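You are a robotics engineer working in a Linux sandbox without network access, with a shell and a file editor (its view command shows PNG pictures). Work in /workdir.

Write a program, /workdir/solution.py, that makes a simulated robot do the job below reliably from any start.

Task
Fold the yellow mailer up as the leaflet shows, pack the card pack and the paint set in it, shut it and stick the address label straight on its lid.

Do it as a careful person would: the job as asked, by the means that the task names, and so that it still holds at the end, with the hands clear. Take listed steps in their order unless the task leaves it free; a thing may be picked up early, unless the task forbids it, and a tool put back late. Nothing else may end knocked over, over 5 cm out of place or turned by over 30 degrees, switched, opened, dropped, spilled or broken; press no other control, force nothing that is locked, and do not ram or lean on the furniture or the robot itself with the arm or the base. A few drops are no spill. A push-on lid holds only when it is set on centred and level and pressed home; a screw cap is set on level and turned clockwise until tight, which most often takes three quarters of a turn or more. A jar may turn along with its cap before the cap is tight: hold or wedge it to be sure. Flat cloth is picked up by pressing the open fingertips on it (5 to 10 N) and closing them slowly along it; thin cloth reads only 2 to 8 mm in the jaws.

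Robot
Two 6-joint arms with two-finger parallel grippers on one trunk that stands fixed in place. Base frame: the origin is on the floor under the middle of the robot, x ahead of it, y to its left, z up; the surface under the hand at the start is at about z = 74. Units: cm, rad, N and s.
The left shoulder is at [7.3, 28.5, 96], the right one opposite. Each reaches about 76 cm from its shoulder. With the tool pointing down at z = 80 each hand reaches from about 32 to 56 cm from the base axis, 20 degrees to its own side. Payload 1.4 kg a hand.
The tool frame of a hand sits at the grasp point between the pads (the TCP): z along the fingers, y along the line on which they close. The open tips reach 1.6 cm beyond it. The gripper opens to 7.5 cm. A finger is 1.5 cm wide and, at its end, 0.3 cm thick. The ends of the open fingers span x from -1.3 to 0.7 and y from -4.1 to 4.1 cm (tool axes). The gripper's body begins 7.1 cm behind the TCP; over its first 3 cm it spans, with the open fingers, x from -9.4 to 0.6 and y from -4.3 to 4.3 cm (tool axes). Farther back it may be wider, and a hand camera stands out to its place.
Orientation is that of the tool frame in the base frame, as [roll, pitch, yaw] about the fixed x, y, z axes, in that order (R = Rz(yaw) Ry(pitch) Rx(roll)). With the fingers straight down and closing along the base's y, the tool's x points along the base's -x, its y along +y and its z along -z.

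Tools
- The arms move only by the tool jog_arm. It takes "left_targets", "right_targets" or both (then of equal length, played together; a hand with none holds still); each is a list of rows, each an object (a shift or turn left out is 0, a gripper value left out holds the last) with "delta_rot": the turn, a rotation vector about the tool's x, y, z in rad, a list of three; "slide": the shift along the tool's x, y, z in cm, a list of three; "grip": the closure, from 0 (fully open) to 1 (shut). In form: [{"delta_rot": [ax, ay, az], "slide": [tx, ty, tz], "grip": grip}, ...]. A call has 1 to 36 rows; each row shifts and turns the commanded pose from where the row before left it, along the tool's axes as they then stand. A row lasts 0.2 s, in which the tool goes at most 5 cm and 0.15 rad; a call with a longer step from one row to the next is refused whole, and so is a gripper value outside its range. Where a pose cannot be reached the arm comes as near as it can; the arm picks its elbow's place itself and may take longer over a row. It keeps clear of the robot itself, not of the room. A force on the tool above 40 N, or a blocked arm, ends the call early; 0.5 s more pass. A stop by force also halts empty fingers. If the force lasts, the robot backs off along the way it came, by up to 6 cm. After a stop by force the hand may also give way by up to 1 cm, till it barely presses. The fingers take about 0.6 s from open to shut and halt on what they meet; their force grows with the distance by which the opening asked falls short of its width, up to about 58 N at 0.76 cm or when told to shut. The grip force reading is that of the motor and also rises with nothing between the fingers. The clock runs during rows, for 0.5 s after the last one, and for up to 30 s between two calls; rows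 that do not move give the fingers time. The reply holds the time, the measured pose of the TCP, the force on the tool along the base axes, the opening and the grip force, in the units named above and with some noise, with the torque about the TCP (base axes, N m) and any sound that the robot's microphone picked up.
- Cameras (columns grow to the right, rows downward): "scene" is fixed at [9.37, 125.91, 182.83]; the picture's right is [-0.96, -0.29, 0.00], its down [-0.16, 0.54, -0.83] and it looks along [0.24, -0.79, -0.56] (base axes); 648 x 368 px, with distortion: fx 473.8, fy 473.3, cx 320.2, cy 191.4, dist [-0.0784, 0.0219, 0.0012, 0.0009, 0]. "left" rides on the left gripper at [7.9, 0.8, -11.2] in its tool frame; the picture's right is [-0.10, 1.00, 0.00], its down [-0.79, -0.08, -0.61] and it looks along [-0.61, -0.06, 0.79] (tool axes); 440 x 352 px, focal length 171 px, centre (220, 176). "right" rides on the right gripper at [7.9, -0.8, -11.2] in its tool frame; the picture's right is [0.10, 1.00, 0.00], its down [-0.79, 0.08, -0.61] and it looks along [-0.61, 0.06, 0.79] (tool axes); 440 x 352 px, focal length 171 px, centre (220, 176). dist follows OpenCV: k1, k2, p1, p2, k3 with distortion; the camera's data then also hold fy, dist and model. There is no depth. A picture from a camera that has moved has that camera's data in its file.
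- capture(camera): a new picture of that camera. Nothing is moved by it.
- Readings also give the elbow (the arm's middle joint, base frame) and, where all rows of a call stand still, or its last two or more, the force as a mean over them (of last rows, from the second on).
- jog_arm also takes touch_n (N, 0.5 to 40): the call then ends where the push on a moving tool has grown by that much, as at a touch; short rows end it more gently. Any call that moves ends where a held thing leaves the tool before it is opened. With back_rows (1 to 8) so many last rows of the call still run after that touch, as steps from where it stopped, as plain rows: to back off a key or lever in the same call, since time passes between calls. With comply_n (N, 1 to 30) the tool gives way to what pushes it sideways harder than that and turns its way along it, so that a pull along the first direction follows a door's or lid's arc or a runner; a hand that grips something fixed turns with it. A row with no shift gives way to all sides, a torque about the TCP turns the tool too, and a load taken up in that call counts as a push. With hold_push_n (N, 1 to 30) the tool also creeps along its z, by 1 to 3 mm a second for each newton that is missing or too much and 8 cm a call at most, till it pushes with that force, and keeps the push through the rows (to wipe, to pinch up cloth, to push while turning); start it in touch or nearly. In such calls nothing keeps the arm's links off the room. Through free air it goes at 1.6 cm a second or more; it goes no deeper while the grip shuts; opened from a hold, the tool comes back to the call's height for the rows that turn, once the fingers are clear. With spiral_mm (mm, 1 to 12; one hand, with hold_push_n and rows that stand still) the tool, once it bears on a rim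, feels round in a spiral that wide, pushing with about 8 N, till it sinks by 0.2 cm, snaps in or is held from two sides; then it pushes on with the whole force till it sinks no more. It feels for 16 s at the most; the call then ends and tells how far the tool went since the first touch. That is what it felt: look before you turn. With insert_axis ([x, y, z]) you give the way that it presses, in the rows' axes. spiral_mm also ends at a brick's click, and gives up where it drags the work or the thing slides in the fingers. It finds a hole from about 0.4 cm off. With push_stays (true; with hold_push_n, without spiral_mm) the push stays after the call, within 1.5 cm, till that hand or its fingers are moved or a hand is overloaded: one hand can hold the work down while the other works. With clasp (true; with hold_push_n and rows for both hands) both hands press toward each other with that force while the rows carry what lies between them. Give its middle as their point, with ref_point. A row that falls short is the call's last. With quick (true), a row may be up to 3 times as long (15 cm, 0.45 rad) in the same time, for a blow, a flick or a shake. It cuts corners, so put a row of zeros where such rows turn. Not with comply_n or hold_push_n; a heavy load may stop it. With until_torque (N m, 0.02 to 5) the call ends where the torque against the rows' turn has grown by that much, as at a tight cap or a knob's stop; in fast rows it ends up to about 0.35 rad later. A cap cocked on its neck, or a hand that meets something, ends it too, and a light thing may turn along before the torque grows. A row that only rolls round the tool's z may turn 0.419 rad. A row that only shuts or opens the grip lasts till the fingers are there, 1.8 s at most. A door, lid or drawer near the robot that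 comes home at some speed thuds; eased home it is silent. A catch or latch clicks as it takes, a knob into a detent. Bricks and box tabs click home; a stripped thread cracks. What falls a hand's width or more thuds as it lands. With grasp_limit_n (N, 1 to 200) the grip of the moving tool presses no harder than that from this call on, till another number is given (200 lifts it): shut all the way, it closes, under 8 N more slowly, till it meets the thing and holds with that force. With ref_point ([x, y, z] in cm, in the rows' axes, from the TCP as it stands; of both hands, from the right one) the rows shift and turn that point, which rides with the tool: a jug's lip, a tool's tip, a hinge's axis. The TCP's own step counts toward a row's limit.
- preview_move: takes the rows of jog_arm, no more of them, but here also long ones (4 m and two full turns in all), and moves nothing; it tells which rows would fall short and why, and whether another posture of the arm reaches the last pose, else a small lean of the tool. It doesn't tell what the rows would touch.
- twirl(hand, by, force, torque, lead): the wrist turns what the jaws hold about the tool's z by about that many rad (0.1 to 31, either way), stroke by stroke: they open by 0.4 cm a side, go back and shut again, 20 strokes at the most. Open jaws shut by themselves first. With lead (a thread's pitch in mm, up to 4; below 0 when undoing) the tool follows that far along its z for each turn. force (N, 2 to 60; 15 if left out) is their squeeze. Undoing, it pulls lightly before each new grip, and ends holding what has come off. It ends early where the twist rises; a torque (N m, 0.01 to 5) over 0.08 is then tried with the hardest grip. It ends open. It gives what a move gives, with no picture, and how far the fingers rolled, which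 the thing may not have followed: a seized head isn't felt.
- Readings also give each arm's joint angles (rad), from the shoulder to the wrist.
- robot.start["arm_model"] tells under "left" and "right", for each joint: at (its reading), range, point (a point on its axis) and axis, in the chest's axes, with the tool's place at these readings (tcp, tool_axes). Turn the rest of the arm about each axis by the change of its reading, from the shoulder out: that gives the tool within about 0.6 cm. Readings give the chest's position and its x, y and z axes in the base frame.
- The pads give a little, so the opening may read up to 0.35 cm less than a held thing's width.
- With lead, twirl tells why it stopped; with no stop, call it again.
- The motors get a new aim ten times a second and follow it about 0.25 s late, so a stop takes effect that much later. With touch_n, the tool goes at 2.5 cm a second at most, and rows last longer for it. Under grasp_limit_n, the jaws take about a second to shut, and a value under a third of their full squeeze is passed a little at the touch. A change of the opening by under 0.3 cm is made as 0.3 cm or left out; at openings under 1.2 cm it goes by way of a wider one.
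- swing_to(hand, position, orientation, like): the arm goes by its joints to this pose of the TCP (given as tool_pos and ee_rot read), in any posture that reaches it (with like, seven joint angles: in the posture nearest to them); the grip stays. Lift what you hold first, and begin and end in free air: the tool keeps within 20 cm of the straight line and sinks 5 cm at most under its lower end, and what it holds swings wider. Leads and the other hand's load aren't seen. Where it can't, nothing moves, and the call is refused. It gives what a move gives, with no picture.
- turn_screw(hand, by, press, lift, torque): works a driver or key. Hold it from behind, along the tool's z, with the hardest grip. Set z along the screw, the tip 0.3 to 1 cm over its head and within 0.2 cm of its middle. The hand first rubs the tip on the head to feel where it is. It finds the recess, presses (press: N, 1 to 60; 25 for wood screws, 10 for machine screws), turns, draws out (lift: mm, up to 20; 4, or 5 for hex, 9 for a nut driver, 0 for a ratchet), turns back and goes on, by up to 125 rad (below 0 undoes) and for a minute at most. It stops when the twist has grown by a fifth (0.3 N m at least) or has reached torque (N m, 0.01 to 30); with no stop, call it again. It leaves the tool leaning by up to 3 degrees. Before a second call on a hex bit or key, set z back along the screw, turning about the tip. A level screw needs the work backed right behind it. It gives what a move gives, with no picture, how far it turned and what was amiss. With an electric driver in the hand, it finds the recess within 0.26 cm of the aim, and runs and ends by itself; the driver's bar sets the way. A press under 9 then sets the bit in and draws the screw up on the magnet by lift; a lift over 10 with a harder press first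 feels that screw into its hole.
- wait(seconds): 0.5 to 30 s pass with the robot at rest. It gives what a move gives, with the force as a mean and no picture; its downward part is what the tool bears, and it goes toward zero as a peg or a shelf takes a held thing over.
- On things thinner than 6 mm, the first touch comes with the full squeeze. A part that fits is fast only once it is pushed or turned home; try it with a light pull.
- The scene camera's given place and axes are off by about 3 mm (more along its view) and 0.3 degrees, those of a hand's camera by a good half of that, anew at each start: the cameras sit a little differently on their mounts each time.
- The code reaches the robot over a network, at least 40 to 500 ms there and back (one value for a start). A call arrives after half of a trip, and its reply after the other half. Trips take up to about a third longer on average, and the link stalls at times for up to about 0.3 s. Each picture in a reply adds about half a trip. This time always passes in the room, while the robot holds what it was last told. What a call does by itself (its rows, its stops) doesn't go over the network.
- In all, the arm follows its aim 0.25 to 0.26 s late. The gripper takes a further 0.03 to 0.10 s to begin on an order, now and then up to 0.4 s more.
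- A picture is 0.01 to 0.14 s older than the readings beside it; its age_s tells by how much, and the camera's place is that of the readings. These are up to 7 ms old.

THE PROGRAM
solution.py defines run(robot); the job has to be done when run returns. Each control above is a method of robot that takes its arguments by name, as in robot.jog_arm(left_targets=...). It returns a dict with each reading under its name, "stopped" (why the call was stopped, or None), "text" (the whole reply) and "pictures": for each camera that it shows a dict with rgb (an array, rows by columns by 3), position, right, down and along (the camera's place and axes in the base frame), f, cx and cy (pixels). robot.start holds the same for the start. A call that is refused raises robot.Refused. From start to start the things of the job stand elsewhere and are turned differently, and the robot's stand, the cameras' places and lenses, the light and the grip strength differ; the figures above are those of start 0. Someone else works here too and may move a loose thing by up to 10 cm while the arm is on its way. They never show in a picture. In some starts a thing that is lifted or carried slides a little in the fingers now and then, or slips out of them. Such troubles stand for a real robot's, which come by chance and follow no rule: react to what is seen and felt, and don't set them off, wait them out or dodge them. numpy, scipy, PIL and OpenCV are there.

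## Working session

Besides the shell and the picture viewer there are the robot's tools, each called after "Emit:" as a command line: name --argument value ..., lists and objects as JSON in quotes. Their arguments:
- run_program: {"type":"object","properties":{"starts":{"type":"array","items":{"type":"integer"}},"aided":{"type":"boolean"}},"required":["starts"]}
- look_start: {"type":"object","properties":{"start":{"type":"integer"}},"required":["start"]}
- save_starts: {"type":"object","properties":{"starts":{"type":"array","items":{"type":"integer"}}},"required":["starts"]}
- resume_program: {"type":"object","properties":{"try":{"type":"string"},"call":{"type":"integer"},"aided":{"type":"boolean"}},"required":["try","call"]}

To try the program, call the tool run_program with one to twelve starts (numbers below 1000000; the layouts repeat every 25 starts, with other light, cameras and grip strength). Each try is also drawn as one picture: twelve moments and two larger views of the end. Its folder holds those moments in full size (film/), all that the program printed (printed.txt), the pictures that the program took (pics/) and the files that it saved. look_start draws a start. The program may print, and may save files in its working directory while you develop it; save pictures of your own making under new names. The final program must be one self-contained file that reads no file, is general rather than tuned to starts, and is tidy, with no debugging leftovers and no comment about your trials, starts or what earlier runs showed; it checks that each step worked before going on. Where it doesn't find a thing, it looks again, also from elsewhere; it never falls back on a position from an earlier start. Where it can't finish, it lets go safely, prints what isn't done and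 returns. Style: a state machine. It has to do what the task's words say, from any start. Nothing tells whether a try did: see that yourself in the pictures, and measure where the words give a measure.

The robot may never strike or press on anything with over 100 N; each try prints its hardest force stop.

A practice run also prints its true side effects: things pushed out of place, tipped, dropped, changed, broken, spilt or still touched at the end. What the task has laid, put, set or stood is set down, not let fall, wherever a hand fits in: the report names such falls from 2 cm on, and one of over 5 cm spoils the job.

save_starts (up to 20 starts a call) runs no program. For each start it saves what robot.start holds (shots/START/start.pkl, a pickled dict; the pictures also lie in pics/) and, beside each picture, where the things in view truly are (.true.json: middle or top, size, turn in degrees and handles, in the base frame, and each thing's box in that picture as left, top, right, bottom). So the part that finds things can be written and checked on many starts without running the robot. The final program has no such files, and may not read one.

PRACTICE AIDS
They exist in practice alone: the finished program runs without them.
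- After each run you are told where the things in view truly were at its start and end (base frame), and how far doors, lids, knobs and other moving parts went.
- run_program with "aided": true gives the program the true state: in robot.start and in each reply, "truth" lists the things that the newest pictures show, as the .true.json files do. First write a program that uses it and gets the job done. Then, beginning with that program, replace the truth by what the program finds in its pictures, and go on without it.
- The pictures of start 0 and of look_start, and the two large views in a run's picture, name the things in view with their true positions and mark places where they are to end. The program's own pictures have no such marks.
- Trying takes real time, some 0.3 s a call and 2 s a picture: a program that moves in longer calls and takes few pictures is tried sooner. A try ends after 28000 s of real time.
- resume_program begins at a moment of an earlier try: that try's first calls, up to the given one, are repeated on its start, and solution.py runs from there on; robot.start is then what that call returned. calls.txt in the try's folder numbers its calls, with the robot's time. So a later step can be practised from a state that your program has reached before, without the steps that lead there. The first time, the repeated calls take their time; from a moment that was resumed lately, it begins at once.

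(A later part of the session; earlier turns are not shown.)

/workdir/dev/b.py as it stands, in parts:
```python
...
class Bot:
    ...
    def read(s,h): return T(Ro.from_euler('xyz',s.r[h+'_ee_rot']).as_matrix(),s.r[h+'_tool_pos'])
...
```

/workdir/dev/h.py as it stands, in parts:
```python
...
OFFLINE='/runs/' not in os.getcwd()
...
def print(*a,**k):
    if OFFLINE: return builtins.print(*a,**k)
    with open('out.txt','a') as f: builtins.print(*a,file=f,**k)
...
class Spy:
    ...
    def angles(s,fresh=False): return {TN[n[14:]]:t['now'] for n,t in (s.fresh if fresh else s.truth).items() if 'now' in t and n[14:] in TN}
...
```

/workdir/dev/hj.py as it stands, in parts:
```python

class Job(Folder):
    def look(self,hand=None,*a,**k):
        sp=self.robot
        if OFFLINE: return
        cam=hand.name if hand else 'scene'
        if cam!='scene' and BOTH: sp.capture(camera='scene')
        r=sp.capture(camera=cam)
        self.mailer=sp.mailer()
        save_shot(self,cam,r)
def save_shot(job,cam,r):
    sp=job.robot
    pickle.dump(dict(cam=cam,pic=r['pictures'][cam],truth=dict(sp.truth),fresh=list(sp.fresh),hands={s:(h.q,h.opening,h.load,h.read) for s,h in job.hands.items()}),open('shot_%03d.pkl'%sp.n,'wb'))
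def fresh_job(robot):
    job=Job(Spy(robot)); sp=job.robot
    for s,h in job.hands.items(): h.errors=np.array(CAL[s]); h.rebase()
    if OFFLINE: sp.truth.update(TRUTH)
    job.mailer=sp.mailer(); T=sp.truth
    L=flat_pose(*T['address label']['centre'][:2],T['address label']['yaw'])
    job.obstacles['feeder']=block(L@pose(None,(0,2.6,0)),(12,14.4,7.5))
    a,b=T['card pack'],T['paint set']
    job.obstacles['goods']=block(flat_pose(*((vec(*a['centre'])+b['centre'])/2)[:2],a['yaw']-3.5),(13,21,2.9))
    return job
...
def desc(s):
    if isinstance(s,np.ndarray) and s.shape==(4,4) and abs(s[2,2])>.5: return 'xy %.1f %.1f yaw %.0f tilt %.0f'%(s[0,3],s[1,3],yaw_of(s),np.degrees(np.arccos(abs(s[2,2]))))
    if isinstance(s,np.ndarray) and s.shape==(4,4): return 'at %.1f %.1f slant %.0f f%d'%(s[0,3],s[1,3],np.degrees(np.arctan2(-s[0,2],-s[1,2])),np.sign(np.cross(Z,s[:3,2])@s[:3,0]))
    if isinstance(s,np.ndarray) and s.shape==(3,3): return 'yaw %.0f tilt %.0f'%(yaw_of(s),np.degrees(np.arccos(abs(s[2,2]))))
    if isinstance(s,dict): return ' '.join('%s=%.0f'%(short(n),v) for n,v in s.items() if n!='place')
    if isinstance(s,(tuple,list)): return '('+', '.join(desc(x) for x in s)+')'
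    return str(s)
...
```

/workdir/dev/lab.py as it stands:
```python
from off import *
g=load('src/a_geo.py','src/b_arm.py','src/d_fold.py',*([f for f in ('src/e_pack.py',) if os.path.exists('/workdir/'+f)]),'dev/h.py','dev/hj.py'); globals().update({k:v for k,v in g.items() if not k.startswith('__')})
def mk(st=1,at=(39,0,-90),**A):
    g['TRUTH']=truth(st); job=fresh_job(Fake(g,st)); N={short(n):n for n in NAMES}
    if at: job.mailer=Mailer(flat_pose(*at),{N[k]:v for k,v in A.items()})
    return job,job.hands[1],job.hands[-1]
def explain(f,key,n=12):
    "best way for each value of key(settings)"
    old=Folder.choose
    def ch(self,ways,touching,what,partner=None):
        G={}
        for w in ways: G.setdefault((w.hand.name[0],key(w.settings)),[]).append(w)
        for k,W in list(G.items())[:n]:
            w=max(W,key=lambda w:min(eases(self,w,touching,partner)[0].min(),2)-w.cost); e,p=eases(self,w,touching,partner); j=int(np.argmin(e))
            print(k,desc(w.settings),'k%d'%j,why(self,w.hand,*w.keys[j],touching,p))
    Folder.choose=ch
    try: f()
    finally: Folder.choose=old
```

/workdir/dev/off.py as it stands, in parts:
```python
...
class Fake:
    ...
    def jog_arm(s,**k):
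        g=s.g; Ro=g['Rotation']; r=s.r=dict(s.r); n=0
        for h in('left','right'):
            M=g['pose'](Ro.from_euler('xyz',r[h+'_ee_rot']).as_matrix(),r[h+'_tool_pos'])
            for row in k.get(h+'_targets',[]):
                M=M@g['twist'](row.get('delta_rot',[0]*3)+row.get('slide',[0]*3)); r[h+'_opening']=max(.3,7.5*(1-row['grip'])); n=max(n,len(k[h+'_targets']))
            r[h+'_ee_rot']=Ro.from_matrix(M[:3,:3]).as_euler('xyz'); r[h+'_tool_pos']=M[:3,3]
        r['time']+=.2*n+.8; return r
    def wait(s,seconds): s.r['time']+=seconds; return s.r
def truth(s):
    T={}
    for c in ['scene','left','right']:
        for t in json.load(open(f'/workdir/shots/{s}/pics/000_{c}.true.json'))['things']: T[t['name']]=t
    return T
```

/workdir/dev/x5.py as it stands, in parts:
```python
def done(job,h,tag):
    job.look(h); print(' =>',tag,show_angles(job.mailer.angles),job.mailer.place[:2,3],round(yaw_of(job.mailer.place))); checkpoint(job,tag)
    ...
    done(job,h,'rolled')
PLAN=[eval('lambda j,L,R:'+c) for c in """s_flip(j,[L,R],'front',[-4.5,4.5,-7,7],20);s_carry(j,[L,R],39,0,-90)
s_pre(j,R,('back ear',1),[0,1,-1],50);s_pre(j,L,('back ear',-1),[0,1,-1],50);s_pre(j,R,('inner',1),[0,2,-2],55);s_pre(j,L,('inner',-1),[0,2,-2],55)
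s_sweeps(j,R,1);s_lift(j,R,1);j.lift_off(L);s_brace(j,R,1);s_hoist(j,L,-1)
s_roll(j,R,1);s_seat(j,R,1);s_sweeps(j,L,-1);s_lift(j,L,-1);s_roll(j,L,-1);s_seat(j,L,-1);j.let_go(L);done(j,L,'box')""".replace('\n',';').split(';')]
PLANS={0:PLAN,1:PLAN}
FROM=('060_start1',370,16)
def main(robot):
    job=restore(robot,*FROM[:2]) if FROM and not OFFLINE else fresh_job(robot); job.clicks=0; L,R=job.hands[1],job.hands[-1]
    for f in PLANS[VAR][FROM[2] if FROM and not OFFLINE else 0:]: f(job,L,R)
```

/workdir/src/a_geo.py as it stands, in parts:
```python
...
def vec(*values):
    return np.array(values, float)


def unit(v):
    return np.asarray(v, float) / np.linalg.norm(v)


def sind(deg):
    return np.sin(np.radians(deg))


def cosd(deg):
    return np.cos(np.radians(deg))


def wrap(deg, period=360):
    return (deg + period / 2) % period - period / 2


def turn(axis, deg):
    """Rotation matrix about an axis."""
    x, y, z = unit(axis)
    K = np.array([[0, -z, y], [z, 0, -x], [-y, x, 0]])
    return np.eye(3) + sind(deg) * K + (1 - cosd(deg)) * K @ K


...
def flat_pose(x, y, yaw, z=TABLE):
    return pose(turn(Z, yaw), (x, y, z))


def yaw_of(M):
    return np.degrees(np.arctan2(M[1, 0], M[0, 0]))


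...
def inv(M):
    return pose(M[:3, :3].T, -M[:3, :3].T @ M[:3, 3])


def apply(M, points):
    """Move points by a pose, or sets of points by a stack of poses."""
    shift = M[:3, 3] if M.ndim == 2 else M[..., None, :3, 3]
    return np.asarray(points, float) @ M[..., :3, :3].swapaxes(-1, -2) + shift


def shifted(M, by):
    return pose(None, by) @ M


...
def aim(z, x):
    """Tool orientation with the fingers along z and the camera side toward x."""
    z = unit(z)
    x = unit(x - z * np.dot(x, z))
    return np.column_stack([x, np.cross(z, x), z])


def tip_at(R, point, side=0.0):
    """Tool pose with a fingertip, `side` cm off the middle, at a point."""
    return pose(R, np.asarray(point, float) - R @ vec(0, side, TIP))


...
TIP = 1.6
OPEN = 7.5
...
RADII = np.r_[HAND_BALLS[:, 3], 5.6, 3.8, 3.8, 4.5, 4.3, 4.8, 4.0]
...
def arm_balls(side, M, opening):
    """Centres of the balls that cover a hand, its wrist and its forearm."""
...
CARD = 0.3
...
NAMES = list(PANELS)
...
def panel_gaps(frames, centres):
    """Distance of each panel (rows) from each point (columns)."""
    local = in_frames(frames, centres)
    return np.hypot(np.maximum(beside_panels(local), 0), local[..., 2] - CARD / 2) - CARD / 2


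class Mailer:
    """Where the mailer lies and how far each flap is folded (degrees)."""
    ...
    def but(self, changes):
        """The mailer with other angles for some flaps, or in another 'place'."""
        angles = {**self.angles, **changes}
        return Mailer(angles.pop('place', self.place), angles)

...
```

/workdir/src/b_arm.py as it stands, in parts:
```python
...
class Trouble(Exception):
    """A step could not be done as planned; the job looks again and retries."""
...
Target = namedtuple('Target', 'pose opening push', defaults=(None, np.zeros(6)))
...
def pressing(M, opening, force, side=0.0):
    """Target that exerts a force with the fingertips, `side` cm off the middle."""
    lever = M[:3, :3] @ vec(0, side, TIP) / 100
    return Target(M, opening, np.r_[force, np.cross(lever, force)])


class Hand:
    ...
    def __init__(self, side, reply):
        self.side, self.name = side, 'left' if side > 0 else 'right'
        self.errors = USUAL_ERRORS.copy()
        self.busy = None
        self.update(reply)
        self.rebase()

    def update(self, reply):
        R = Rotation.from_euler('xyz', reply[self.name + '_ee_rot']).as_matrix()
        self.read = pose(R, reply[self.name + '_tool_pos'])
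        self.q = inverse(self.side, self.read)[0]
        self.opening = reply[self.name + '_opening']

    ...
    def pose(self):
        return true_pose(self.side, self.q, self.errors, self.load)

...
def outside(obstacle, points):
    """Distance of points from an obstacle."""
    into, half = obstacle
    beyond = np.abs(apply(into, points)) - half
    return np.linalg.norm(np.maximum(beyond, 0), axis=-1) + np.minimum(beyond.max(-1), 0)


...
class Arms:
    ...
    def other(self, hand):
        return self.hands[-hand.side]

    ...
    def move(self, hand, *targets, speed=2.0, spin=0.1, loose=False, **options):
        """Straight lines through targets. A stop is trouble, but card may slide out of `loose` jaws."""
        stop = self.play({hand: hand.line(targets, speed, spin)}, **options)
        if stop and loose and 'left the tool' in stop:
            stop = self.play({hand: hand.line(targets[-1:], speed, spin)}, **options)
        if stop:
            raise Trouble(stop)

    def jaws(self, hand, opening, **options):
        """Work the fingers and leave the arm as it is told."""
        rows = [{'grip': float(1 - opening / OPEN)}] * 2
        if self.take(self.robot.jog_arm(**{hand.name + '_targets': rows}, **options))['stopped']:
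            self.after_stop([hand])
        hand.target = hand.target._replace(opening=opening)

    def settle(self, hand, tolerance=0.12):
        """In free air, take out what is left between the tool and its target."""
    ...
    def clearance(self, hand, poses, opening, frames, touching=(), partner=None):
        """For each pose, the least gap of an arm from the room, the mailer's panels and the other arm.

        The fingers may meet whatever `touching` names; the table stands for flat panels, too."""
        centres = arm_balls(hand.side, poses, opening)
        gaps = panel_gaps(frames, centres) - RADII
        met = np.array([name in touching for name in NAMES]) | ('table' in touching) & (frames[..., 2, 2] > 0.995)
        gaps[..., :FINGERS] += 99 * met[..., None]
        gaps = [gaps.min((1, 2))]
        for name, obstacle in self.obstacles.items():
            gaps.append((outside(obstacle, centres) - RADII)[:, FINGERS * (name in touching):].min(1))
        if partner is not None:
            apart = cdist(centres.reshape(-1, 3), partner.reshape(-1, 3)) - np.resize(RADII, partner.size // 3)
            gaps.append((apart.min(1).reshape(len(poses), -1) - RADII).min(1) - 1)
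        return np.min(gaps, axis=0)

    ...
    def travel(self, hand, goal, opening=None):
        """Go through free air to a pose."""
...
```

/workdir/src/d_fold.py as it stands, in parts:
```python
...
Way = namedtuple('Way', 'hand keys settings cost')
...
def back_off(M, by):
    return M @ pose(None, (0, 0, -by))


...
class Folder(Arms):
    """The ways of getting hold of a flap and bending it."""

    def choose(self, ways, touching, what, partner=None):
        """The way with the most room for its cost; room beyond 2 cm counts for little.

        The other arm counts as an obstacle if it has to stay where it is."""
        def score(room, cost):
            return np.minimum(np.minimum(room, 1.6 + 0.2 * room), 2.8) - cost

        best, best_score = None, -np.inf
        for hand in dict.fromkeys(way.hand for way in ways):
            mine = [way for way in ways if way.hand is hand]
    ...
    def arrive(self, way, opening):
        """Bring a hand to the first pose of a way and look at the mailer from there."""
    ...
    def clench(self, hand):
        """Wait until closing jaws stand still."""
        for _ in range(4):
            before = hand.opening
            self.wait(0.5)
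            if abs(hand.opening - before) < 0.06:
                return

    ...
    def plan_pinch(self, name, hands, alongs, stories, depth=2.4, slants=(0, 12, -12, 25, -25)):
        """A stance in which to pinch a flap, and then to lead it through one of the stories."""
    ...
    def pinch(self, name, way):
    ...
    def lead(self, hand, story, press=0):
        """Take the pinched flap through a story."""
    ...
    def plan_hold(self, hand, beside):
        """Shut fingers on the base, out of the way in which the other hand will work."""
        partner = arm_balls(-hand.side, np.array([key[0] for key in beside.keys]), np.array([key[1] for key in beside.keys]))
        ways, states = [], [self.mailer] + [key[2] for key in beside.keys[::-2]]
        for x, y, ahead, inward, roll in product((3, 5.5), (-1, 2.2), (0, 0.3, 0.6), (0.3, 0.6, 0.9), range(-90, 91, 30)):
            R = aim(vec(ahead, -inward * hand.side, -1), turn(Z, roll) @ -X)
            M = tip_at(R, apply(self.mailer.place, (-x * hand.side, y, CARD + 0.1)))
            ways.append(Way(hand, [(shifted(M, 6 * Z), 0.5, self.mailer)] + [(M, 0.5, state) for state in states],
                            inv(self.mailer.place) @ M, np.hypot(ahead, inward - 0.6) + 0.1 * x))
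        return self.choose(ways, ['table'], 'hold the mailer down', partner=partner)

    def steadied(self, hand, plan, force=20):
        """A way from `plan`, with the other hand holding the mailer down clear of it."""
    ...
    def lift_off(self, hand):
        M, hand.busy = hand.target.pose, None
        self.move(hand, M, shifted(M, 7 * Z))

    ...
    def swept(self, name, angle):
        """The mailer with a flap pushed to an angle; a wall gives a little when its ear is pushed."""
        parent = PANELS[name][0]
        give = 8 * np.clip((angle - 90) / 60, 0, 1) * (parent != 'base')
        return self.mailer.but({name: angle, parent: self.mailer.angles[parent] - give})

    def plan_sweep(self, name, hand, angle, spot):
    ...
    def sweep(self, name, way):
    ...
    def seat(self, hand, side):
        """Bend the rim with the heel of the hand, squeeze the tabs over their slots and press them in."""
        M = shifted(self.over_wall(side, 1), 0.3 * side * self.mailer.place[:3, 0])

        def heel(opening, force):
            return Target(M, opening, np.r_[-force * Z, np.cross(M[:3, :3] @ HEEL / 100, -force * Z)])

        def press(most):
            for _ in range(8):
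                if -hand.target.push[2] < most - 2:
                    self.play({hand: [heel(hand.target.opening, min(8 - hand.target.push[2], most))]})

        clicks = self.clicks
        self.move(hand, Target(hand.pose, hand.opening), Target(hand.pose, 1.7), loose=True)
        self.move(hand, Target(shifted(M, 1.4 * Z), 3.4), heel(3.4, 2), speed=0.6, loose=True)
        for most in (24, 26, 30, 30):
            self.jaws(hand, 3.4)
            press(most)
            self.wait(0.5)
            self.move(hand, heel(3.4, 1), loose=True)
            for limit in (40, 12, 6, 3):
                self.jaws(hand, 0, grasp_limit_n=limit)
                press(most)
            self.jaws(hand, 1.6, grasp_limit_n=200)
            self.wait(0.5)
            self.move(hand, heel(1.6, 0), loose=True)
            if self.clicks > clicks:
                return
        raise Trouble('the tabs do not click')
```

Emit:
resume_program --try "060_start1" --call 370 --aided true

```text
start 1: the program ran to its end; ended at 589 s after 42 calls; force stops 0; side effects: none; picture: runs/061_start1/film.png
truly, at the start (base frame, cm): yellow mailer middle [36.7, 1.4, 74.1], turned -88.0 degrees; card pack middle [44.5, -31.8, 76.0], turned -172.0 degrees; yellow mailer inside top [37.1, 1.4, 74.3], turned -88.0 degrees; paint set middle [45.1, -41.8, 76.0], turned -179.0 degrees; address label middle [42.7, 30.3, 81.5], turned -73.0 degrees; yellow mailer left front ear middle [27.6, 12.8, 74.1], turned to -0.0 degrees (shut 90.0, open 0.0); yellow mailer left outer wall middle [36.4, 13.8, 74.1], turned to -0.0 degrees (shut 90.0, open 0.0); yellow mailer left wall top middle [36.3, 17.2, 74.1], turned to 0.0 degrees (shut 90.0, open 0.0); yellow mailer front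 wall middle [27.8, 1.2, 74.1], turned to 0.0 degrees (shut 90.0, open 0.0); yellow mailer left inner wall middle [36.2, 20.5, 74.1], turned to 0.0 degrees (shut 90.0, open 0.0); yellow mailer left back ear middle [45.2, 13.3, 74.1], turned to 0.0 degrees (shut 90.0, open 0.0); yellow mailer back wall middle [45.7, 1.7, 74.1], turned to -0.0 degrees (shut 90.0, open 0.0); yellow mailer right inner wall middle [37.2, -17.7, 74.1], turned to 0.0 degrees (shut 90.0, open 0.0); yellow mailer right wall top middle [37.1, -14.3, 74.1], turned to 0.0 degrees (shut 90.0, open 0.0); yellow mailer right front ear middle [28.2, -10.4, 74.1], turned to -0.0 degrees (shut 90.0, open 0.0); yellow mailer right outer wall middle [37.1, -11.0, 74.1], turned to -0.0 degrees (shut 90.0, open 0.0)
truly, at the end (base frame, cm): yellow mailer middle [40.4, -1.1, 74.1], turned -92.0 degrees; card pack middle [44.5, -31.8, 76.0], turned -172.0 degrees; yellow mailer inside top [40.8, -1.1, 74.3], turned -92.0 degrees; paint set middle [45.1, -41.8, 76.0], turned -179.0 degrees; address label middle [42.7, 30.3, 81.5], turned -73.0 degrees; yellow mailer right front ear middle [36.7, -10.0, 77.1], turned to 89.5 degrees (shut 90.0, open 0.0); yellow mailer left wall top middle [40.7, 7.9, 80.3], turned to 87.4 degrees (shut 90.0, open 0.0); yellow mailer left front ear middle [37.4, 8.0, 77.1], turned to 89.5 degrees (shut 90.0, open 0.0); yellow mailer right wall top middle [40.0, -10.1, 80.3], turned to 86.0 degrees (shut 90.0, open 0.0); yellow mailer left inner wall middle [40.7, 7.6, 77.3], turned to 91.9 degrees (shut 90.0, open 0.0); yellow mailer left outer wall middle [40.7, 8.3, 77.2], turned to 89.5 degrees (shut 90.0, open 0.0); yellow mailer right inner wall middle [40.1, -9.7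, 77.3], turned to 93.3 degrees (shut 90.0, open 0.0); yellow mailer right outer wall middle [40.0, -10.4, 77.2], turned to 89.6 degrees (shut 90.0, open 0.0); yellow mailer front wall middle [34.4, -0.9, 77.2], turned to 89.3 degrees (shut 90.0, open 0.0); yellow mailer left lid wing middle [46.7, 9.2, 86.1], turned to 0.2 degrees (shut 90.0, open 0.0); yellow mailer right lid wing middle [46.0, -11.7, 86.1], turned to 0.3 degrees (shut 90.0, open 0.0)
truly, parts that move: yellow mailer left front ear turns from 90 (shut) to 0 (open) degrees: -0 at the start, -8.3 to 169.1 on the way, 89.5 at the end; yellow mailer left outer wall turns from 90 (shut) to 0 (open) degrees: -0 at the start, -0 to 90.6 on the way, 89.5 at the end; yellow mailer left wall top turns from 90 (shut) to 0 (open) degrees: 0 at the start, -2.4 to 89.8 on the way, 87.4 at the end; yellow mailer front wall turns from 90 (shut) to 0 (open) degrees: 0 at the start, 0 to 89.3 on the way, 89.3 at the end; yellow mailer left inner wall turns from 90 (shut) to 0 (open) degrees: 0 at the start, 0 to 138.2 on the way, 91.9 at the end; yellow mailer left back ear turns from 90 (shut) to 0 (open) degrees: 0 at the start, 0 to 170.4 on the way, 90 at the end; yellow mailer back wall turns from 90 (shut) to 0 (open) degrees: -0 at the start, -0 to 90 on the way, 89.6 at the end; yellow mailer right inner wall turns from 90 (shut) to 0 (open) degrees: 0 at the start, 0 to 122.9 on the way, 93.3 at the end
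```

```bash
cd /workdir; dev/lg 061_start1 | sed 's/m\[.*F/F/' | head -70
```

```text
#371 544s l [-8.6 1 3.7] F [2 3 -1] o1.81 Li=124 Lr=40 
#372 546s l [-8.5 3 2.1] F [1 -2 7] o3.44 Li=119 
 tab 6.57 1.05 #373 jaws 3.40>3.44 grip 1 Fz 7  
#374 548s l [-8.5 3 2.1] F [0 -3 12] o3.43 lag5.3/0.15 Li=116 Lr=42 
#375 548s l [-8.3 3.1 2 ] F [1 -3 20] o3.42 lag8.9/0.27 Li=88 Lr=70 
#376 549s l [-8.3 2.8 1.7] F [0 -4 26] o3.40 lag11.3/0.35 Li=67 Lr=90 
#378 552s l [-8.2 3.1 1.7] F [2 1 2] o3.43 Li=75 Lr=82 
 tab 8.70 0.31 #379 jaws 0.00>0.85 grip 38 Fz 5 Li=111 Lr=69 
#380 555s l [-9 3.2 1.9] F [-1 -4 11] o0.85 lag4.6/0.13 
#381 556s l [-9 3.2 2 ] F [-2 -5 22] o0.85 lag8.3/0.25 
#382 557s l [-9.1 2.9 1.5] F [-2 -3 27] o0.85 lag10.9/0.33 
 tab 8.70 0.31 #383 jaws 0.00>0.85 grip 38 Fz 27  
 tab 8.70 0.31 #384 jaws 0.00>0.85 grip 37 Fz 27  
 tab 8.70 0.30 #385 jaws 0.00>0.85 grip 37 Fz 26  
 tab 8.53 0.31 #386 jaws 1.60>1.57 grip 1 Fz 27 Li=108 
 tab 8.51 0.32 #389 jaws 3.40>3.37 grip 0 Fz 1  
#390 566s l [-8.6 3.2 1.9] F [-2 -2 10] o3.37 lag4.4/0.13 
#391 566s l [-8.6 3.3 2 ] F [-1 -2 18] o3.37 lag8.1/0.24 
#392 567s l [-8.9 3 1.6] F [-2 -3 26] o3.37 lag11.1/0.34 
 tab 8.70 0.30 #395 jaws 0.00>0.85 grip 38 Fz 4 Lr=71 
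#396 573s l [-9 3.5 1.9] F [-0 -1 9] o0.85 lag4.7/0.14 
#397 574s l [-9 3.5 2.1] F [1 -3 20] o0.85 lag8.5/0.26 
#398 574s l [-9.3 3.1 1.6] F [-1 -3 27] o0.85 lag11.4/0.36 
 tab 8.70 0.29 #399 jaws 0.00>0.85 grip 39 Fz 27  
 tab 8.71 0.29 #400 jaws 0.00>0.85 grip 38 Fz 27  
 tab 8.70 0.29 #401 jaws 0.00>0.85 grip 38 Fz 27  
  SOUND #402 heard: click, click ['heard']
 tab 8.68 0.09 #402 jaws 1.60>1.55 grip 0 Fz 26 Li=90 Lr=90 
#405 584s r [8.6 -5.2 7.3] F [-0 2 -1] o2.95 Rr=86 
 => rolled fr=89 ba=90 Rfe=90 Rbe=90 Ro=90 Rr=86 Ri=93 Lfe=90 Lbe=90 Lo=90 Lr=89 Li=92 [40.4 -1.1] -92
== CK 409 rolled t=586 Lfe=90 Lo=90 Lr=89 fr=89 Li=92 Lbe=90 ba=90 Ri=93 Rr=86 Rfe=90 Ro=90 Rbe=90
#410 589s l [-8.7 -4.5 7.9] F [0 2 -1] o3.04 Lr=87 
 => box fr=89 ba=90 Rfe=90 Rbe=90 Ro=90 Rr=86 Ri=93 Lfe=90 Lbe=90 Lo=90 Lr=87 Li=92 [40.4 -1.1] -92
== CK 412 box t=589 Lfe=90 Lo=90 Lr=87 fr=89 Li=92 Lbe=90 ba=90 Ri=93 Rr=86 Rfe=90 Ro=90 Rbe=90
```

```bash
cd /workdir; cat > dev/t8.py <<'E'
from lab import *
BOX=dict(fr=90,ba=90,Lfe=90,Rfe=90,Lbe=90,Rbe=90,Lo=90,Ro=90,Lr=90,Rr=90,Li=90,Ri=90)
for at in ((40,0,-90),(36,0,-90),(43,0,-90)):
    job,L,R=mk(at=at,**BOX); print(at)
    for t in (165,150,135):
        print('tuck',t)
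        explain(lambda:job.plan_pinch('tuck',[R],[5.5,-5.5],[[{'tuck':t/2},{'tuck':t}]],slants=[s*a for s in(1,-1) for a in (40,50,60,70,80)]),lambda s:abs(s[0][1]))
E
cd dev; python3 t8.py 2>&1 | cut -c1-200
```

```text
(40, 0, -90)
tuck 165
('r', 40) ((-5.5, 40, 1), 2.4, 0.0, (tu=82, tu=165)) k4 j4:-15.3 table/link5:-7.4
('r', 50) ((-5.5, 50, 1), 2.4, 0.0, (tu=82, tu=165)) k4 j4:-15.6 table/link3:-8.8
('r', 60) ((-5.5, 60, 1), 2.4, 0.0, (tu=82, tu=165)) k4 j4:-14.8 table/link3:-7.6
('r', 70) ((-5.5, 70, -1), 2.4, 0.0, (tu=82, tu=165)) k4 j4:-12.0 Rw/link1:-3.8
('r', 80) ((-5.5, 80, -1), 2.4, 47.0, (tu=82, tu=165)) k4 j4:-5.4 Rw/link1:-3.8
tuck 150
('r', 40) ((-5.5, 40, 1), 2.4, 0.0, (tu=75, tu=150)) k4 j4:-16.6 table/link3:-9.4
('r', 50) ((-5.5, 50, 1), 2.4, 0.0, (tu=75, tu=150)) k4 j4:-16.2 table/link3:-7.4
('r', 60) ((-5.5, 60, -1), 2.4, 0.0, (tu=75, tu=150)) k4 j4:-14.3 tu/body:-1.9
('r', 70) ((-5.5, 70, -1), 2.4, 0.0, (tu=75, tu=150)) k4 j4:-10.3 Rw/link1:-2.2
('r', 80) ((-5.5, 80, -1), 2.4, 47.0, (tu=75, tu=150)) k4 j4:-4.3 Rw/link1:-3.4
tuck 135
('r', 40) ((-5.5, 40, 1), 2.4, 0.0, (tu=68, tu=135)) k4 j4:-16.2 table/link3:-5.1
('r', 50) ((-5.5, 50, -1), 2.4, 0.0, (tu=68, tu=135)) k4 j4:-14.9 Ro/link1:-2.4
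('r', 60) ((-5.5, 60, -1), 2.4, 0.0, (tu=68, tu=135)) k4 j4:-12.1 tu/body:-1.9
('r', 70) ((-5.5, 70, -1), 2.4, 18.0, (tu=68, tu=135)) k4 j4:-8.2 tu/body:-2.0
('r', 80) ((-5.5, 80, -1), 2.4, 47.0, (tu=68, tu=135)) k4 j4:-2.9 Rw/link1:-2.7
(36, 0, -90)
tuck 165
('r', 40) ((-5.5, 40, 1), 2.4, 0.0, (tu=82, tu=165)) k4 j4:-18.1 table/link1:-7.2
('r', 50) ((-5.5, 50, 1), 2.4, 0.0, (tu=82, tu=165)) k4 j4:-18.1 table/link3:-8.9
('r', 60) ((-5.5, 60, 1), 2.4, 0.0, (tu=82, tu=165)) k4 j4:-17.1 table/link3:-7.4
('r', 70) ((-5.5, 70, -1), 2.4, 0.0, (tu=82, tu=165)) k4 j4:-14.0 Rw/link1:-3.7
('r', 80) ((-5.5, 80, -1), 2.4, 35.0, (tu=82, tu=165)) k4 j4:-7.4 Rw/link1:-3.8
tuck 150
('r', 40) ((-5.5, 40, 1), 2.4, 0.0, (tu=75, tu=150)) k4 j4:-18.9 table/link3:-9.3
('r', 50) ((-5.5, 50, 1), 2.4, 0.0, (tu=75, tu=150)) k4 j4:-18.3 table/link3:-7.3
('r', 60) ((-5.5, 60, -1), 2.4, 0.0, (tu=75, tu=150)) k4 j4:-16.5 tu/body:-1.9
('r', 70) ((-5.5, 70, -1), 2.4, 0.0, (tu=75, tu=150)) k4 j4:-12.4 Rw/link1:-2.1
('r', 80) ((-5.5, 80, -1), 2.4, 35.0, (tu=75, tu=150)) k4 j4:-6.3 Rw/link1:-3.3
tuck 135
('r', 40) ((-5.5, 40, 1), 2.4, 0.0, (tu=68, tu=135)) k4 j4:-18.3 table/link3:-5.1
('r', 50) ((-5.5, 50, -1), 2.4, 0.0, (tu=68, tu=135)) k4 j4:-17.3 Ro/link1:-2.4
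('r', 60) ((-5.5, 60, -1), 2.4, 0.0, (tu=68, tu=135)) k4 j4:-14.3 tu/body:-1.9
('r', 70) ((-5.5, 70, -1), 2.4, 18.0, (tu=68, tu=135)) k4 j4:-10.4 tu/body:-2.0
('r', 80) ((-5.5, 80, -1), 2.4, 47.0, (tu=68, tu=135)) k4 j4:-5.0 Rw/link1:-2.7
(43, 0, -90)
tuck 165
('r', 40) ((-5.5, 40, 1), 2.4, 0.0, (tu=82, tu=165)) k6 j4:-13.2 fr/body:-1.5
('r', 50) ((-5.5, 50, 1), 2.4, 0.0, (tu=82, tu=165)) k4 j4:-13.4 table/link3:-8.7
('r', 60) ((-5.5, 60, 1), 2.4, 0.0, (tu=82, tu=165)) k4 j4:-12.9 table/link3:-7.7
('r', 70) ((-5.5, 70, -1), 2.4, 0.0, (tu=82, tu=165)) k4 j4:-10.3 Rw/link1:-3.9
('r', 80) ((-5.5, 80, -1), 2.4, 47.0, (tu=82, tu=165)) k4 j4:-3.9 Rw/link1:-3.7
tuck 150
('r', 40) ((-5.5, 40, 1), 2.4, 0.0, (tu=75, tu=150)) k4 j4:-14.8 table/link3:-9.4
('r', 50) ((-5.5, 50, 1), 2.4, 0.0, (tu=75, tu=150)) k4 j4:-14.4 table/link3:-7.5
('r', 60) ((-5.5, 60, -1), 2.4, 0.0, (tu=75, tu=150)) k4 j4:-12.5 tu/body:-1.9
('r', 70) ((-5.5, 70, -1), 2.4, 18.0, (tu=75, tu=150)) k4 j4:-8.7 Rw/link1:-2.2
('r', 80) ((-5.5, 80, -1), 2.4, 47.0, (tu=75, tu=150)) k4 Rw/link1:-3.4 j4:-2.8
tuck 135
('r', 40) ((-5.5, 40, 1), 2.4, 0.0, (tu=68, tu=135)) k4 j4:-14.6 table/link3:-5.2
('r', 50) ((-5.5, 50, -1), 2.4, 0.0, (tu=68, tu=135)) k4 j4:-13.1 Ro/link1:-2.3
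('r', 60) ((-5.5, 60, -1), 2.4, 0.0, (tu=68, tu=135)) k4 j4:-10.3 tu/body:-1.9
('r', 70) ((-5.5, 70, -1), 2.4, 18.0, (tu=68, tu=135)) k4 j4:-6.6 tu/body:-2.0
('r', 80) ((-5.5, 80, -1), 2.4, 47.0, (tu=68, tu=135)) k4 Rw/link1:-2.7 j4:-1.3
```

View /workdir/runs/061_start1/film.png

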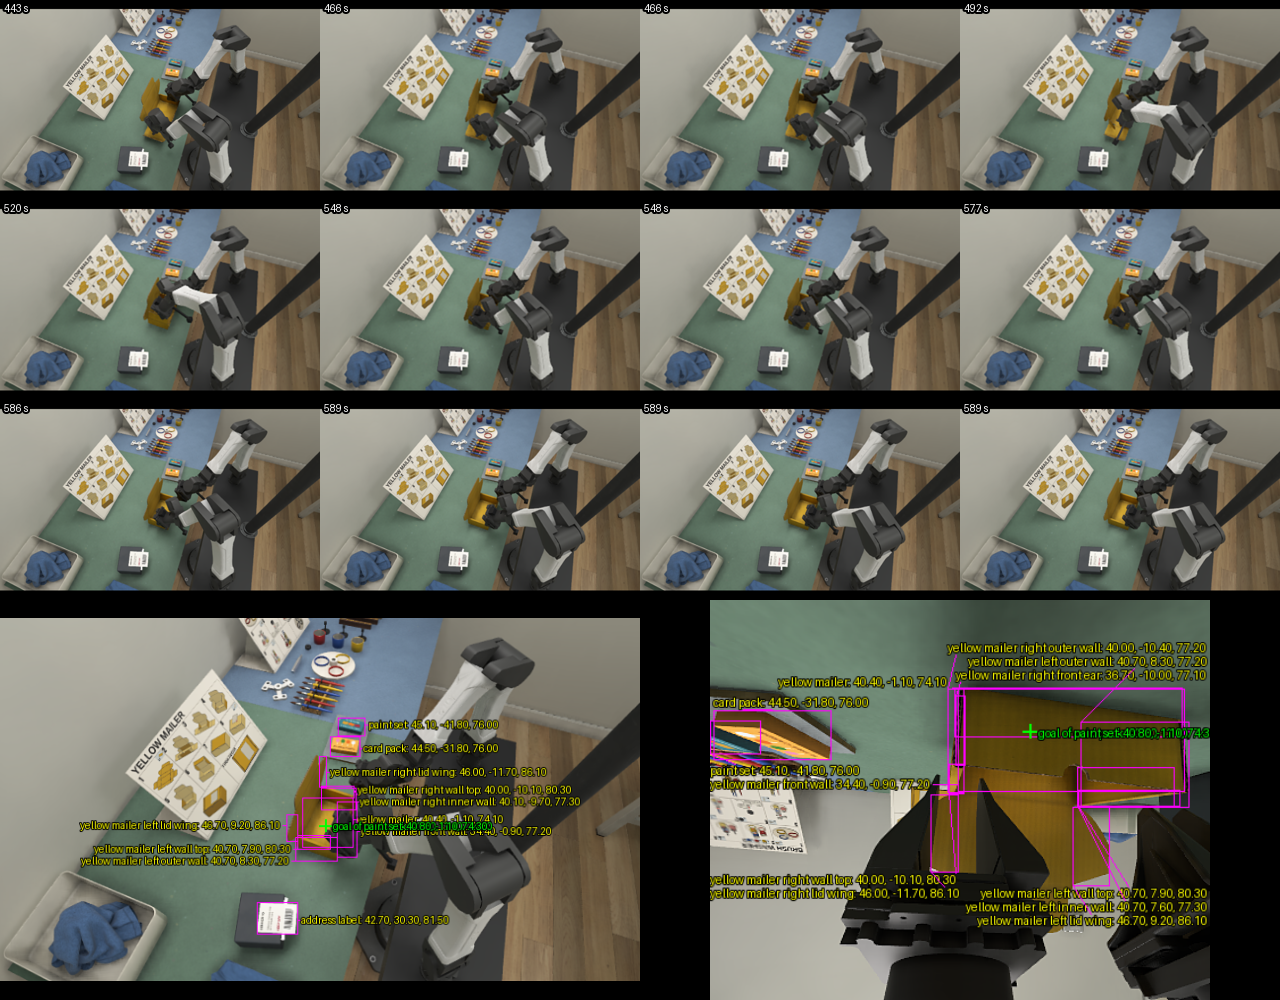

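```bash
cd /workdir; cat > dev/t8.py <<'E'
from lab import *
BOX=dict(fr=90,ba=90,Lfe=90,Rfe=90,Lbe=90,Rbe=90,Lo=90,Ro=90,Lr=90,Rr=90,Li=90,Ri=90,Lw=93,Rw=93)
for at in ((40,0,-90),(36,0,-90),(43,0,-90),(40,0,-75)):
    job,L,R=mk(at=at,**BOX); print(at)
    for t in (80,95,110):
        print('tuck',t)
        explain(lambda:job.plan_pinch('tuck',[R],[3,0,-3],[[{'tuck':t,'lid':-10}]],slants=[s*a for s in(1,-1) for a in (0,15,30,45)]),lambda s:abs(s[0][1])>20)
E
cd dev; python3 t8.py 2>&1 | cut -c1-200
```

```text
(40, 0, -90)
tuck 80
('r', False) ((3, 15, 1), 2.4, 18.0, (tu=80 li=-10)) k1 li/finger0:3.8 j4:10.8
('r', True) ((3, 30, 1), 2.4, 18.0, (tu=80 li=-10)) k3 Rw/finger4:3.5 trunk/link1:8.2
tuck 95
('r', False) ((0, 0, 1), 2.4, 35.0, (tu=95 li=-10)) k3 trunk/link2:2.1 li/finger0:3.7
('r', True) ((-3, 30, 1), 2.4, 18.0, (tu=95 li=-10)) k3 trunk/link2:1.3 j4:2.5
tuck 110
('r', False) ((-3, 0, 1), 2.4, 35.0, (tu=110 li=-10)) k3 j4:-5.3 trunk/link2:-0.4
('r', True) ((-3, 45, -1), 2.4, 0.0, (tu=110 li=-10)) k3 j4:-6.3 Rw/body:-0.7
(36, 0, -90)
tuck 80
('r', False) ((3, 0, 1), 2.4, 18.0, (tu=80 li=-10)) k0 j4:1.9 reach:5.0
('r', True) ((3, 30, 1), 2.4, 0.0, (tu=80 li=-10)) k3 Rw/finger4:3.5 trunk/link1:5.3
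tuck 95
('r', False) ((3, -15, 1), 2.4, 35.0, (tu=95 li=-10)) k0 j4:2.1 reach:5.7
('r', True) ((-3, 30, 1), 2.4, 0.0, (tu=95 li=-10)) k3 trunk/link3:0.2 j4:1.3
tuck 110
('r', False) ((-3, 0, 1), 2.4, 18.0, (tu=110 li=-10)) k3 j4:-7.8 trunk/link2:-3.9
('r', True) ((-3, 30, 1), 2.4, 0.0, (tu=110 li=-10)) k3 j4:-8.9 trunk/link2:-4.8
(43, 0, -90)
tuck 80
('r', False) ((3, 15, 1), 2.4, 18.0, (tu=80 li=-10)) k1 li/finger0:3.8 reach:7.6
('r', True) ((3, 30, 1), 2.4, 18.0, (tu=80 li=-10)) k3 Rw/finger4:3.5 trunk/link2:9.2
tuck 95
('r', False) ((3, 15, 1), 2.4, 18.0, (tu=95 li=-10)) k3 trunk/link2:2.6 j4:3.3
('r', True) ((0, 30, 1), 2.4, 18.0, (tu=95 li=-10)) k3 j4:2.2 trunk/link2:2.8
tuck 110
('r', False) ((-3, 0, 1), 2.4, 35.0, (tu=110 li=-10)) k3 j4:-3.6 Lw/finger5:1.9
('r', True) ((-3, 45, -1), 2.4, 0.0, (tu=110 li=-10)) k3 j4:-4.5 Rw/body:-0.7
(40, 0, -75)
tuck 80
('r', False) ((3, 0, -1), 2.4, 18.0, (tu=80 li=-10)) k0 j6:2.2 reach:8.0
('r', True) ((3, 30, 1), 2.4, 18.0, (tu=80 li=-10)) k3 Rw/finger4:3.5 trunk/link2:9.0
tuck 95
('r', False) ((3, 0, 1), 2.4, 18.0, (tu=95 li=-10)) k3 trunk/link2:1.5 j4:3.3
('r', True) ((-3, 30, 1), 2.4, 18.0, (tu=95 li=-10)) k3 j4:1.2 trunk/link2:1.6
tuck 110
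('r', False) ((-3, -15, 1), 2.4, 35.0, (tu=110 li=-10)) k3 j4:-5.1 trunk/link2:-1.3
('r', True) ((-3, 45, -1), 2.4, 0.0, (tu=110 li=-10)) k3 j4:-4.9 Rw/body:-0.7
```

```bash
cd /workdir; python3 - <<'E'
p='src/b_arm.py'; s=open(p).read()
s=s.replace("""        self.busy = None
        self.update(reply)""","""        self.busy = None
        self.cargo = np.zeros((0, 4))
        self.update(reply)""")
s=s.replace("""        centres = arm_balls(hand.side, poses, opening)
        gaps = panel_gaps(frames, centres) - RADII
""","""        centres = np.concatenate([arm_balls(hand.side, poses, opening), apply(poses, hand.cargo[:, :3])], 1)
        radii = np.r_[RADII, hand.cargo[:, 3]]
        gaps = panel_gaps(frames, centres) - radii
""")
s=s.replace("gaps.append((outside(obstacle, centres) - RADII)[","gaps.append((outside(obstacle, centres) - radii)[")
s=s.replace("gaps.append((apart.min(1).reshape(len(poses), -1) - RADII).min(1) - 1)","gaps.append((apart.min(1).reshape(len(poses), -1) - radii).min(1) - 1)")
open(p,'w').write(s)
p='src/d_fold.py'; s=open(p).read()
s=s.replace("""            for limit in (40, 12, 6, 3):
                self.jaws(hand, 0, grasp_limit_n=limit)
                press(most)
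            self.jaws(hand, 1.6, grasp_limit_n=200)
            self.wait(0.5)
""","""            for opening in (1.02, 0, 1.6):
                self.jaws(hand, opening)
                press(most)
                self.wait(0.5)
""")
s=s.replace("""        for x, y, ahead, inward, roll in product((3, 5.5), (-1, 2.2), (0, 0.3, 0.6), (0.3, 0.6, 0.9), range(-90, 91, 30)):
            R = aim(vec(ahead, -inward * hand.side, -1), turn(Z, roll) @ -X)
            M = tip_at(R, apply(self.mailer.place, (-x * hand.side, y, CARD + 0.1)))""","""        for (x, y, z), ahead, inward, roll in product(self.floor, (0, 0.3, 0.6), (0.3, 0.6, 0.9), range(-90, 91, 30)):
            R = aim(vec(ahead, -inward * hand.side, -1), turn(Z, roll) @ -X)
            M = tip_at(R, apply(self.mailer.place, (-x * hand.side, y, z + 0.1)))""")
s=s.replace('''    """The ways of getting hold of a flap and bending it."""
''','''    """The ways of getting hold of a flap and bending it."""

    floor = list(product((3, 5.5), (-1, 2.2), [CARD]))    # where a hand may hold the mailer down
''')
s=s.replace("""        give = 8 * np.clip((angle - 90) / 60, 0, 1) * (parent != 'base')
""","""        give = np.clip((angle - 90) / 60, 0, 1) * {'base': 0, 'lid': 12 + self.mailer.angles['lid']}.get(parent, 8)
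""")
open(p,'w').write(s)
E
cat > src/e_pack.py <<'E'


# ---------------------------------------------------------------- packing and shutting

GOODS = {'card pack': vec(9, 5.6, 1.8), 'paint set': vec(8.8, 5, 1.8)}
BERTHS = {'card pack': 3.0, 'paint set': -3.5}


class Packer(Folder):
    """Lays the goods in the box and shuts its lid."""

    def berth(self, name):
        return self.mailer.place @ pose(turn(Z, 90), (BERTHS[name], 0.3, CARD))

    def plan_pack(self, name):
        """A grip across an item, slanted so that the hand also fits in front of the upright lid."""
        ways, width = [], GOODS[name][1]
        for hand, slant, end in product(self.hands.values(), (34, 29, 39), (0, 180)):
            hold = tip_at(aim(vec(sind(slant), 0, -cosd(slant)), -X), (0.3, 0, 0.25 + 0.7 * sind(slant)))
            grip = pose(turn(Z, end)) @ hold
            here, there = self.goods[name] @ grip, self.berth(name) @ hold
            keys = [(shifted(here, 7 * Z), OPEN), (here, OPEN), (shifted(there, 9 * Z), width), (there, width)]
            ways.append(Way(hand, [key + (self.mailer,) for key in keys], (grip, hold), abs(slant - 34) / 20))
        return self.choose(ways, ['table', 'goods'], 'take the ' + name)

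    def pick(self, name, way):
        hand, (grip, _), size = way.hand, way.settings, GOODS[name]
        self.arrive(way, OPEN)
        M = self.goods[name] @ grip
        self.move(hand, shifted(M, 2.5 * Z))
        self.settle(hand)
        self.move(hand, M, speed=0.8)
        self.jaws(hand, 0, grasp_limit_n=30)
        self.clench(hand)
        if abs(hand.opening - size[1]) > 0.6:
            raise Trouble('the %s is not between the fingers' % name)
        corners = [(x, y * size[1], 0.9) for x in (-3, 0, 3) for y in (-0.25, 0.25)]
        hand.cargo = np.c_[apply(inv(grip), corners), np.full(6, 2)]
        self.move(hand, shifted(M, 3.5 * Z))

    def stow(self, name, hand, hold):
        """Set the item in the jaws down in its berth; `hold` is the tool's pose in the item's frame."""
        aside = self.mailer.place[:3, :3] @ vec(0, -0.7, 0)
        self.travel(hand, shifted(self.berth(name) @ hold, 8.5 * Z + aside))
        self.look(hand)
        M = self.berth(name) @ hold
        self.move(hand, shifted(M, 8 * Z + aside))
        self.settle(hand)
        self.move(hand, shifted(M, 2.5 * Z), pressing(M, 0, -4 * Z), speed=1.2)
        width, hand.cargo = hand.opening, np.zeros((0, 4))
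        self.jaws(hand, width + 0.9)
        self.move(hand, Target(M, width + 0.9), back_off(M, 2.5), shifted(back_off(M, 7), 4 * Z))

    def plan_tuck(self):
        return self.plan_pinch('tuck', list(self.hands.values()), (0, 2.5, -2.5),
                               [[{'lid': -6, 'tuck': angle}] for angle in (94, 86, 78)], slants=(0, 15, -15))

    def crease_tuck(self, way):
        """Lead the tuck flap forward, then open the jaws and take it on with the upper fingertip."""
        hand = way.hand
        self.pinch('tuck', way)
        self.lead(hand, way.settings[-1], press=5)
        M, flap, begin = hand.target.pose, self.mailer.flap('tuck'), self.mailer.angles['tuck']
        spot, upper = apply(inv(flap) @ M, TIP * Z) - CARD / 2 * Z, -np.sign(M[:3, 1] @ flap[:3, 2])
        hand.busy = None

        def at(angle, share, force):
            state = self.mailer.but({'tuck': angle})
            touch = apply(state.flap('tuck'), spot)
            R = turn(self.mailer.place[:3, 0], -25 * share) @ M[:3, :3]
            opening = 1 + 2.6 * share
            push = force * unit(apply(state.flap('lid'), (spot[0], 0, 0)) - touch)
            return pressing(tip_at(R, touch, upper * opening / 2), opening, push, upper * opening / 2)

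        self.move(hand, *(at(begin + (125 - begin) * t, t, 7) for t in np.linspace(0, 1, 9)), loose=True)
        self.move(hand, at(95, 1, 4), at(65, 1, 0), at(50, 1, 0), back_off(at(50, 1, 0).pose, 5), loose=True)
        self.mailer = self.mailer.but({'lid': 0, 'tuck': 62})

    def corner(self, facing, lid, tuck, pitch, slack):
        """Jaws round the lid's edge: one fingertip on the tuck flap, the other `slack` cm off the lid."""
        mailer = self.mailer.but({'lid': lid, 'tuck': tuck})
        R = mailer.place[:3, :3] @ turn(X, pitch) @ aim(-Z, facing * X)
        touch, crease = apply(mailer.flap('tuck'), (0, 3.2, -CARD / 2)), mailer.flap('tuck')[:3, 3]
        across, normal = -facing * R[:, 1], -mailer.flap('lid')[:3, 2]
        opening = max(across @ (crease - touch), normal @ (crease - touch) / (normal @ across)) + CARD / 2 + slack
        return tip_at(R, touch, facing * opening / 2), opening, mailer

    def shut_path(self, facing, step):
        lid, tuck = self.mailer.angles['lid'], self.mailer.angles['tuck']
        stages = np.array([(lid, tuck - 15, 0, 2.2), (lid, max(tuck, 100), 0, 1.5), (lid + 3, 122, 0, 0.3),
                           (max(lid + 3, 25), 122, 0, 0), (50, 122, 20, 0), (72, 122, 40, 0)])
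        keys = [self.corner(facing, *(a * (1 - t) + b * t)) for a, b in zip(stages, stages[1:]) for t in np.arange(0, 1, step)]
        return [(back_off(keys[0][0], 4), keys[0][1], self.mailer)] + keys + [self.corner(facing, *stages[-1])]

    def plan_shut(self):
        ways = [Way(hand, self.shut_path(facing, 1), facing, 0) for hand in self.hands.values() for facing in (1, -1)]
        return self.choose(ways, ['lid', 'tuck', 'front'], 'shut the lid')

    def shut(self, way):
        """Bring the lid down with the tuck flap held in, let the flap spring out in the box and press the lid home."""
        hand, facing = way.hand, way.settings
        self.arrive(way, way.keys[0][1])
        keys = self.shut_path(facing, 0.25)
        self.move(hand, *(Target(*key[:2]) for key in keys[:2]), grasp_limit_n=200)
        self.settle(hand)
        for i in range(2, len(keys), 2):
            self.move(hand, *(pressing(M, opening, 2.5 * state.flap('lid')[:3, 2] * (state.angles['lid'] > 8) - 2 * Z)
                              for M, opening, state in keys[i:i + 2]), loose=True)
        M, opening, state = keys[-1]
        spot = apply(inv(state.flap('lid')) @ M, (0, -facing * opening / 2, TIP))

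        def on_lid(lid, force):
            R = self.mailer.place[:3, :3] @ aim(-Z, facing * X)
            touch = apply(self.mailer.flap('lid', lid), spot)
            return pressing(tip_at(R, touch, -facing * 3), 6, -force * Z, -facing * 3)

        self.move(hand, on_lid(72, 3), speed=0.5, spin=0.06, loose=True)
        for lid, force in ((80, 5), (90, 8), (90, 15)):
            self.move(hand, on_lid(lid, force), speed=0.7)
        self.wait(1)
        self.move(hand, on_lid(90, 0), shifted(on_lid(90, 0).pose, 8 * Z))
        self.mailer = self.mailer.but({'lid': 90, 'tuck': 90})
E
sed -i 's#src/d_fold.py dev/h.py#src/d_fold.py src/e_pack.py dev/h.py#' dev/mk dev/o
sed -i 's/^class Job(Folder):/class Job(Packer):/' dev/hj.py
python3 - <<'E'
p='/workdir/dev/hj.py'; s=open(p).read()
s=s.replace("""        self.mailer=sp.mailer()
        save_shot""","""        self.mailer=sp.mailer(); self.goods=goods_of(sp.truth)
        save_shot""")
s=s.replace("def save_shot(","def goods_of(T): return {n:flat_pose(*T[n]['centre'][:2],T[n]['yaw'],T[n]['centre'][2]-.9) for n in GOODS}\ndef save_shot(")
s=s.replace("job.mailer=sp.mailer(); T=sp.truth","job.mailer=sp.mailer(); T=sp.truth; job.goods=goods_of(T)")
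s=s.replace("    if isinstance(s,dict)","    if isinstance(s,float): return '%.3g'%s\n    if isinstance(s,dict)")
open(p,'w').write(s)
p='/workdir/dev/x5.py'; s=open(p).read()
s=s.replace("PLAN=[eval","""def s_pack(job,n):
    w=job.plan_pack(n); job.pick(n,w); job.stow(n,w.hand,w.settings[1]); done(job,w.hand,'packed')
    print(n,apply(inv(job.mailer.place),job.goods[n][:3,3]),wrap(yaw_of(inv(job.mailer.place)@job.goods[n]),180))
def s_wing(job,h,s):
    job.floor=[(3.2,y,CARD+1.8) for y in (-1,-2.8)]; n=('wing',s)
    for k in range(2):
        if job.mailer.angles[n]<87: job.sweep(n,job.steadied(h,lambda:job.plan_sweep(n,h,156,(s,4)),15)); done(job,h,'wing')
    job.lift_off(job.other(h))
def s_tuck(job): w=job.plan_tuck(); job.crease_tuck(w); done(job,w.hand,'tuck')
def s_shut(job): w=job.plan_shut(); job.shut(w); job.wait(2); done(job,w.hand,'shut')
PLAN=[eval""")
s=s.replace("done(j,L,'box')\"\"\"","done(j,L,'box')\ns_pack(j,'card pack');s_pack(j,'paint set');s_wing(j,R,1);s_wing(j,L,-1);s_tuck(j);s_shut(j)\"\"\"")
s=s.replace("FROM=('060_start1',370,16)","FROM=('061_start1',412,19)")
s=s.replace("""    for f in PLANS[VAR][FROM[2] if FROM and not OFFLINE else 0:]""","""    job.goods=goods_of(job.robot.truth)
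    for h in (L,R): h.cargo=getattr(h,'cargo',np.zeros((0,4)))
    if OFFLINE and FROM[2]>18: job.mailer=Mailer(flat_pose(40.4,-1.1,-92),{n:90 for n in NAMES if n not in('base','lid','tuck') and n[0]!='wing'})
    for f in PLANS[VAR][FROM[2] if FROM and (not OFFLINE or FROM[2]>18) else 0:]""")
open(p,'w').write(s)
E
dev/mk dev/x5.py; cd dev; ./o x5.py | tail -30; python3 -c "
from off import *
T=truth(1); print(T['card pack']); print(T['address label'])"
```

```text
 > take the card pack right (xy 0.6 -0.0 yaw -0 tilt 34, xy -0.6 0.0 yaw 180 tilt 34) cost 1.9 k3 Rr/finger7:0.9 table/cam:5.4
TROUBLE the card pack is not between the fingers
cpu 0.09665226936340332
{'name': 'card pack', 'centre': [44.5, -31.8, 76.0], 'size': [9.0, 5.6, 1.8], 'yaw': -172.0, 'tilt': 0, 'foot_top_z': [75.1, 76.9], 'box': [165, 133, 196, 170]}
{'name': 'address label', 'centre': [42.7, 30.3, 81.5], 'size': [7.0, 9.0, 0.0], 'yaw': -73.0, 'tilt': 0, 'foot_top_z': [81.4, 81.6], 'box': [421, 174, 440, 200]}
```

```bash
cd /workdir; python3 - <<'E'
p='dev/off.py'; s=open(p).read()
s=s.replace("r[h+'_opening']=max(.3,7.5*(1-row['grip']));","s.m=5.3 if k.get('grasp_limit_n')==30 else getattr(s,'m',.3) if row['grip']>.3 else .3; r[h+'_opening']=max(s.m,7.5*(1-row['grip']));")
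open(p,'w').write(s)
E
cd dev; ./o x5.py | tail -30 | cut -c1-200
```

```text
 > take the card pack right (xy 0.6 -0.0 yaw -0 tilt 34, xy -0.6 0.0 yaw 180 tilt 34) cost 1.9 k3 Rr/finger7:0.9 table/cam:5.4
TROUBLE no free way for the right hand
cpu 2.77109694480896
```

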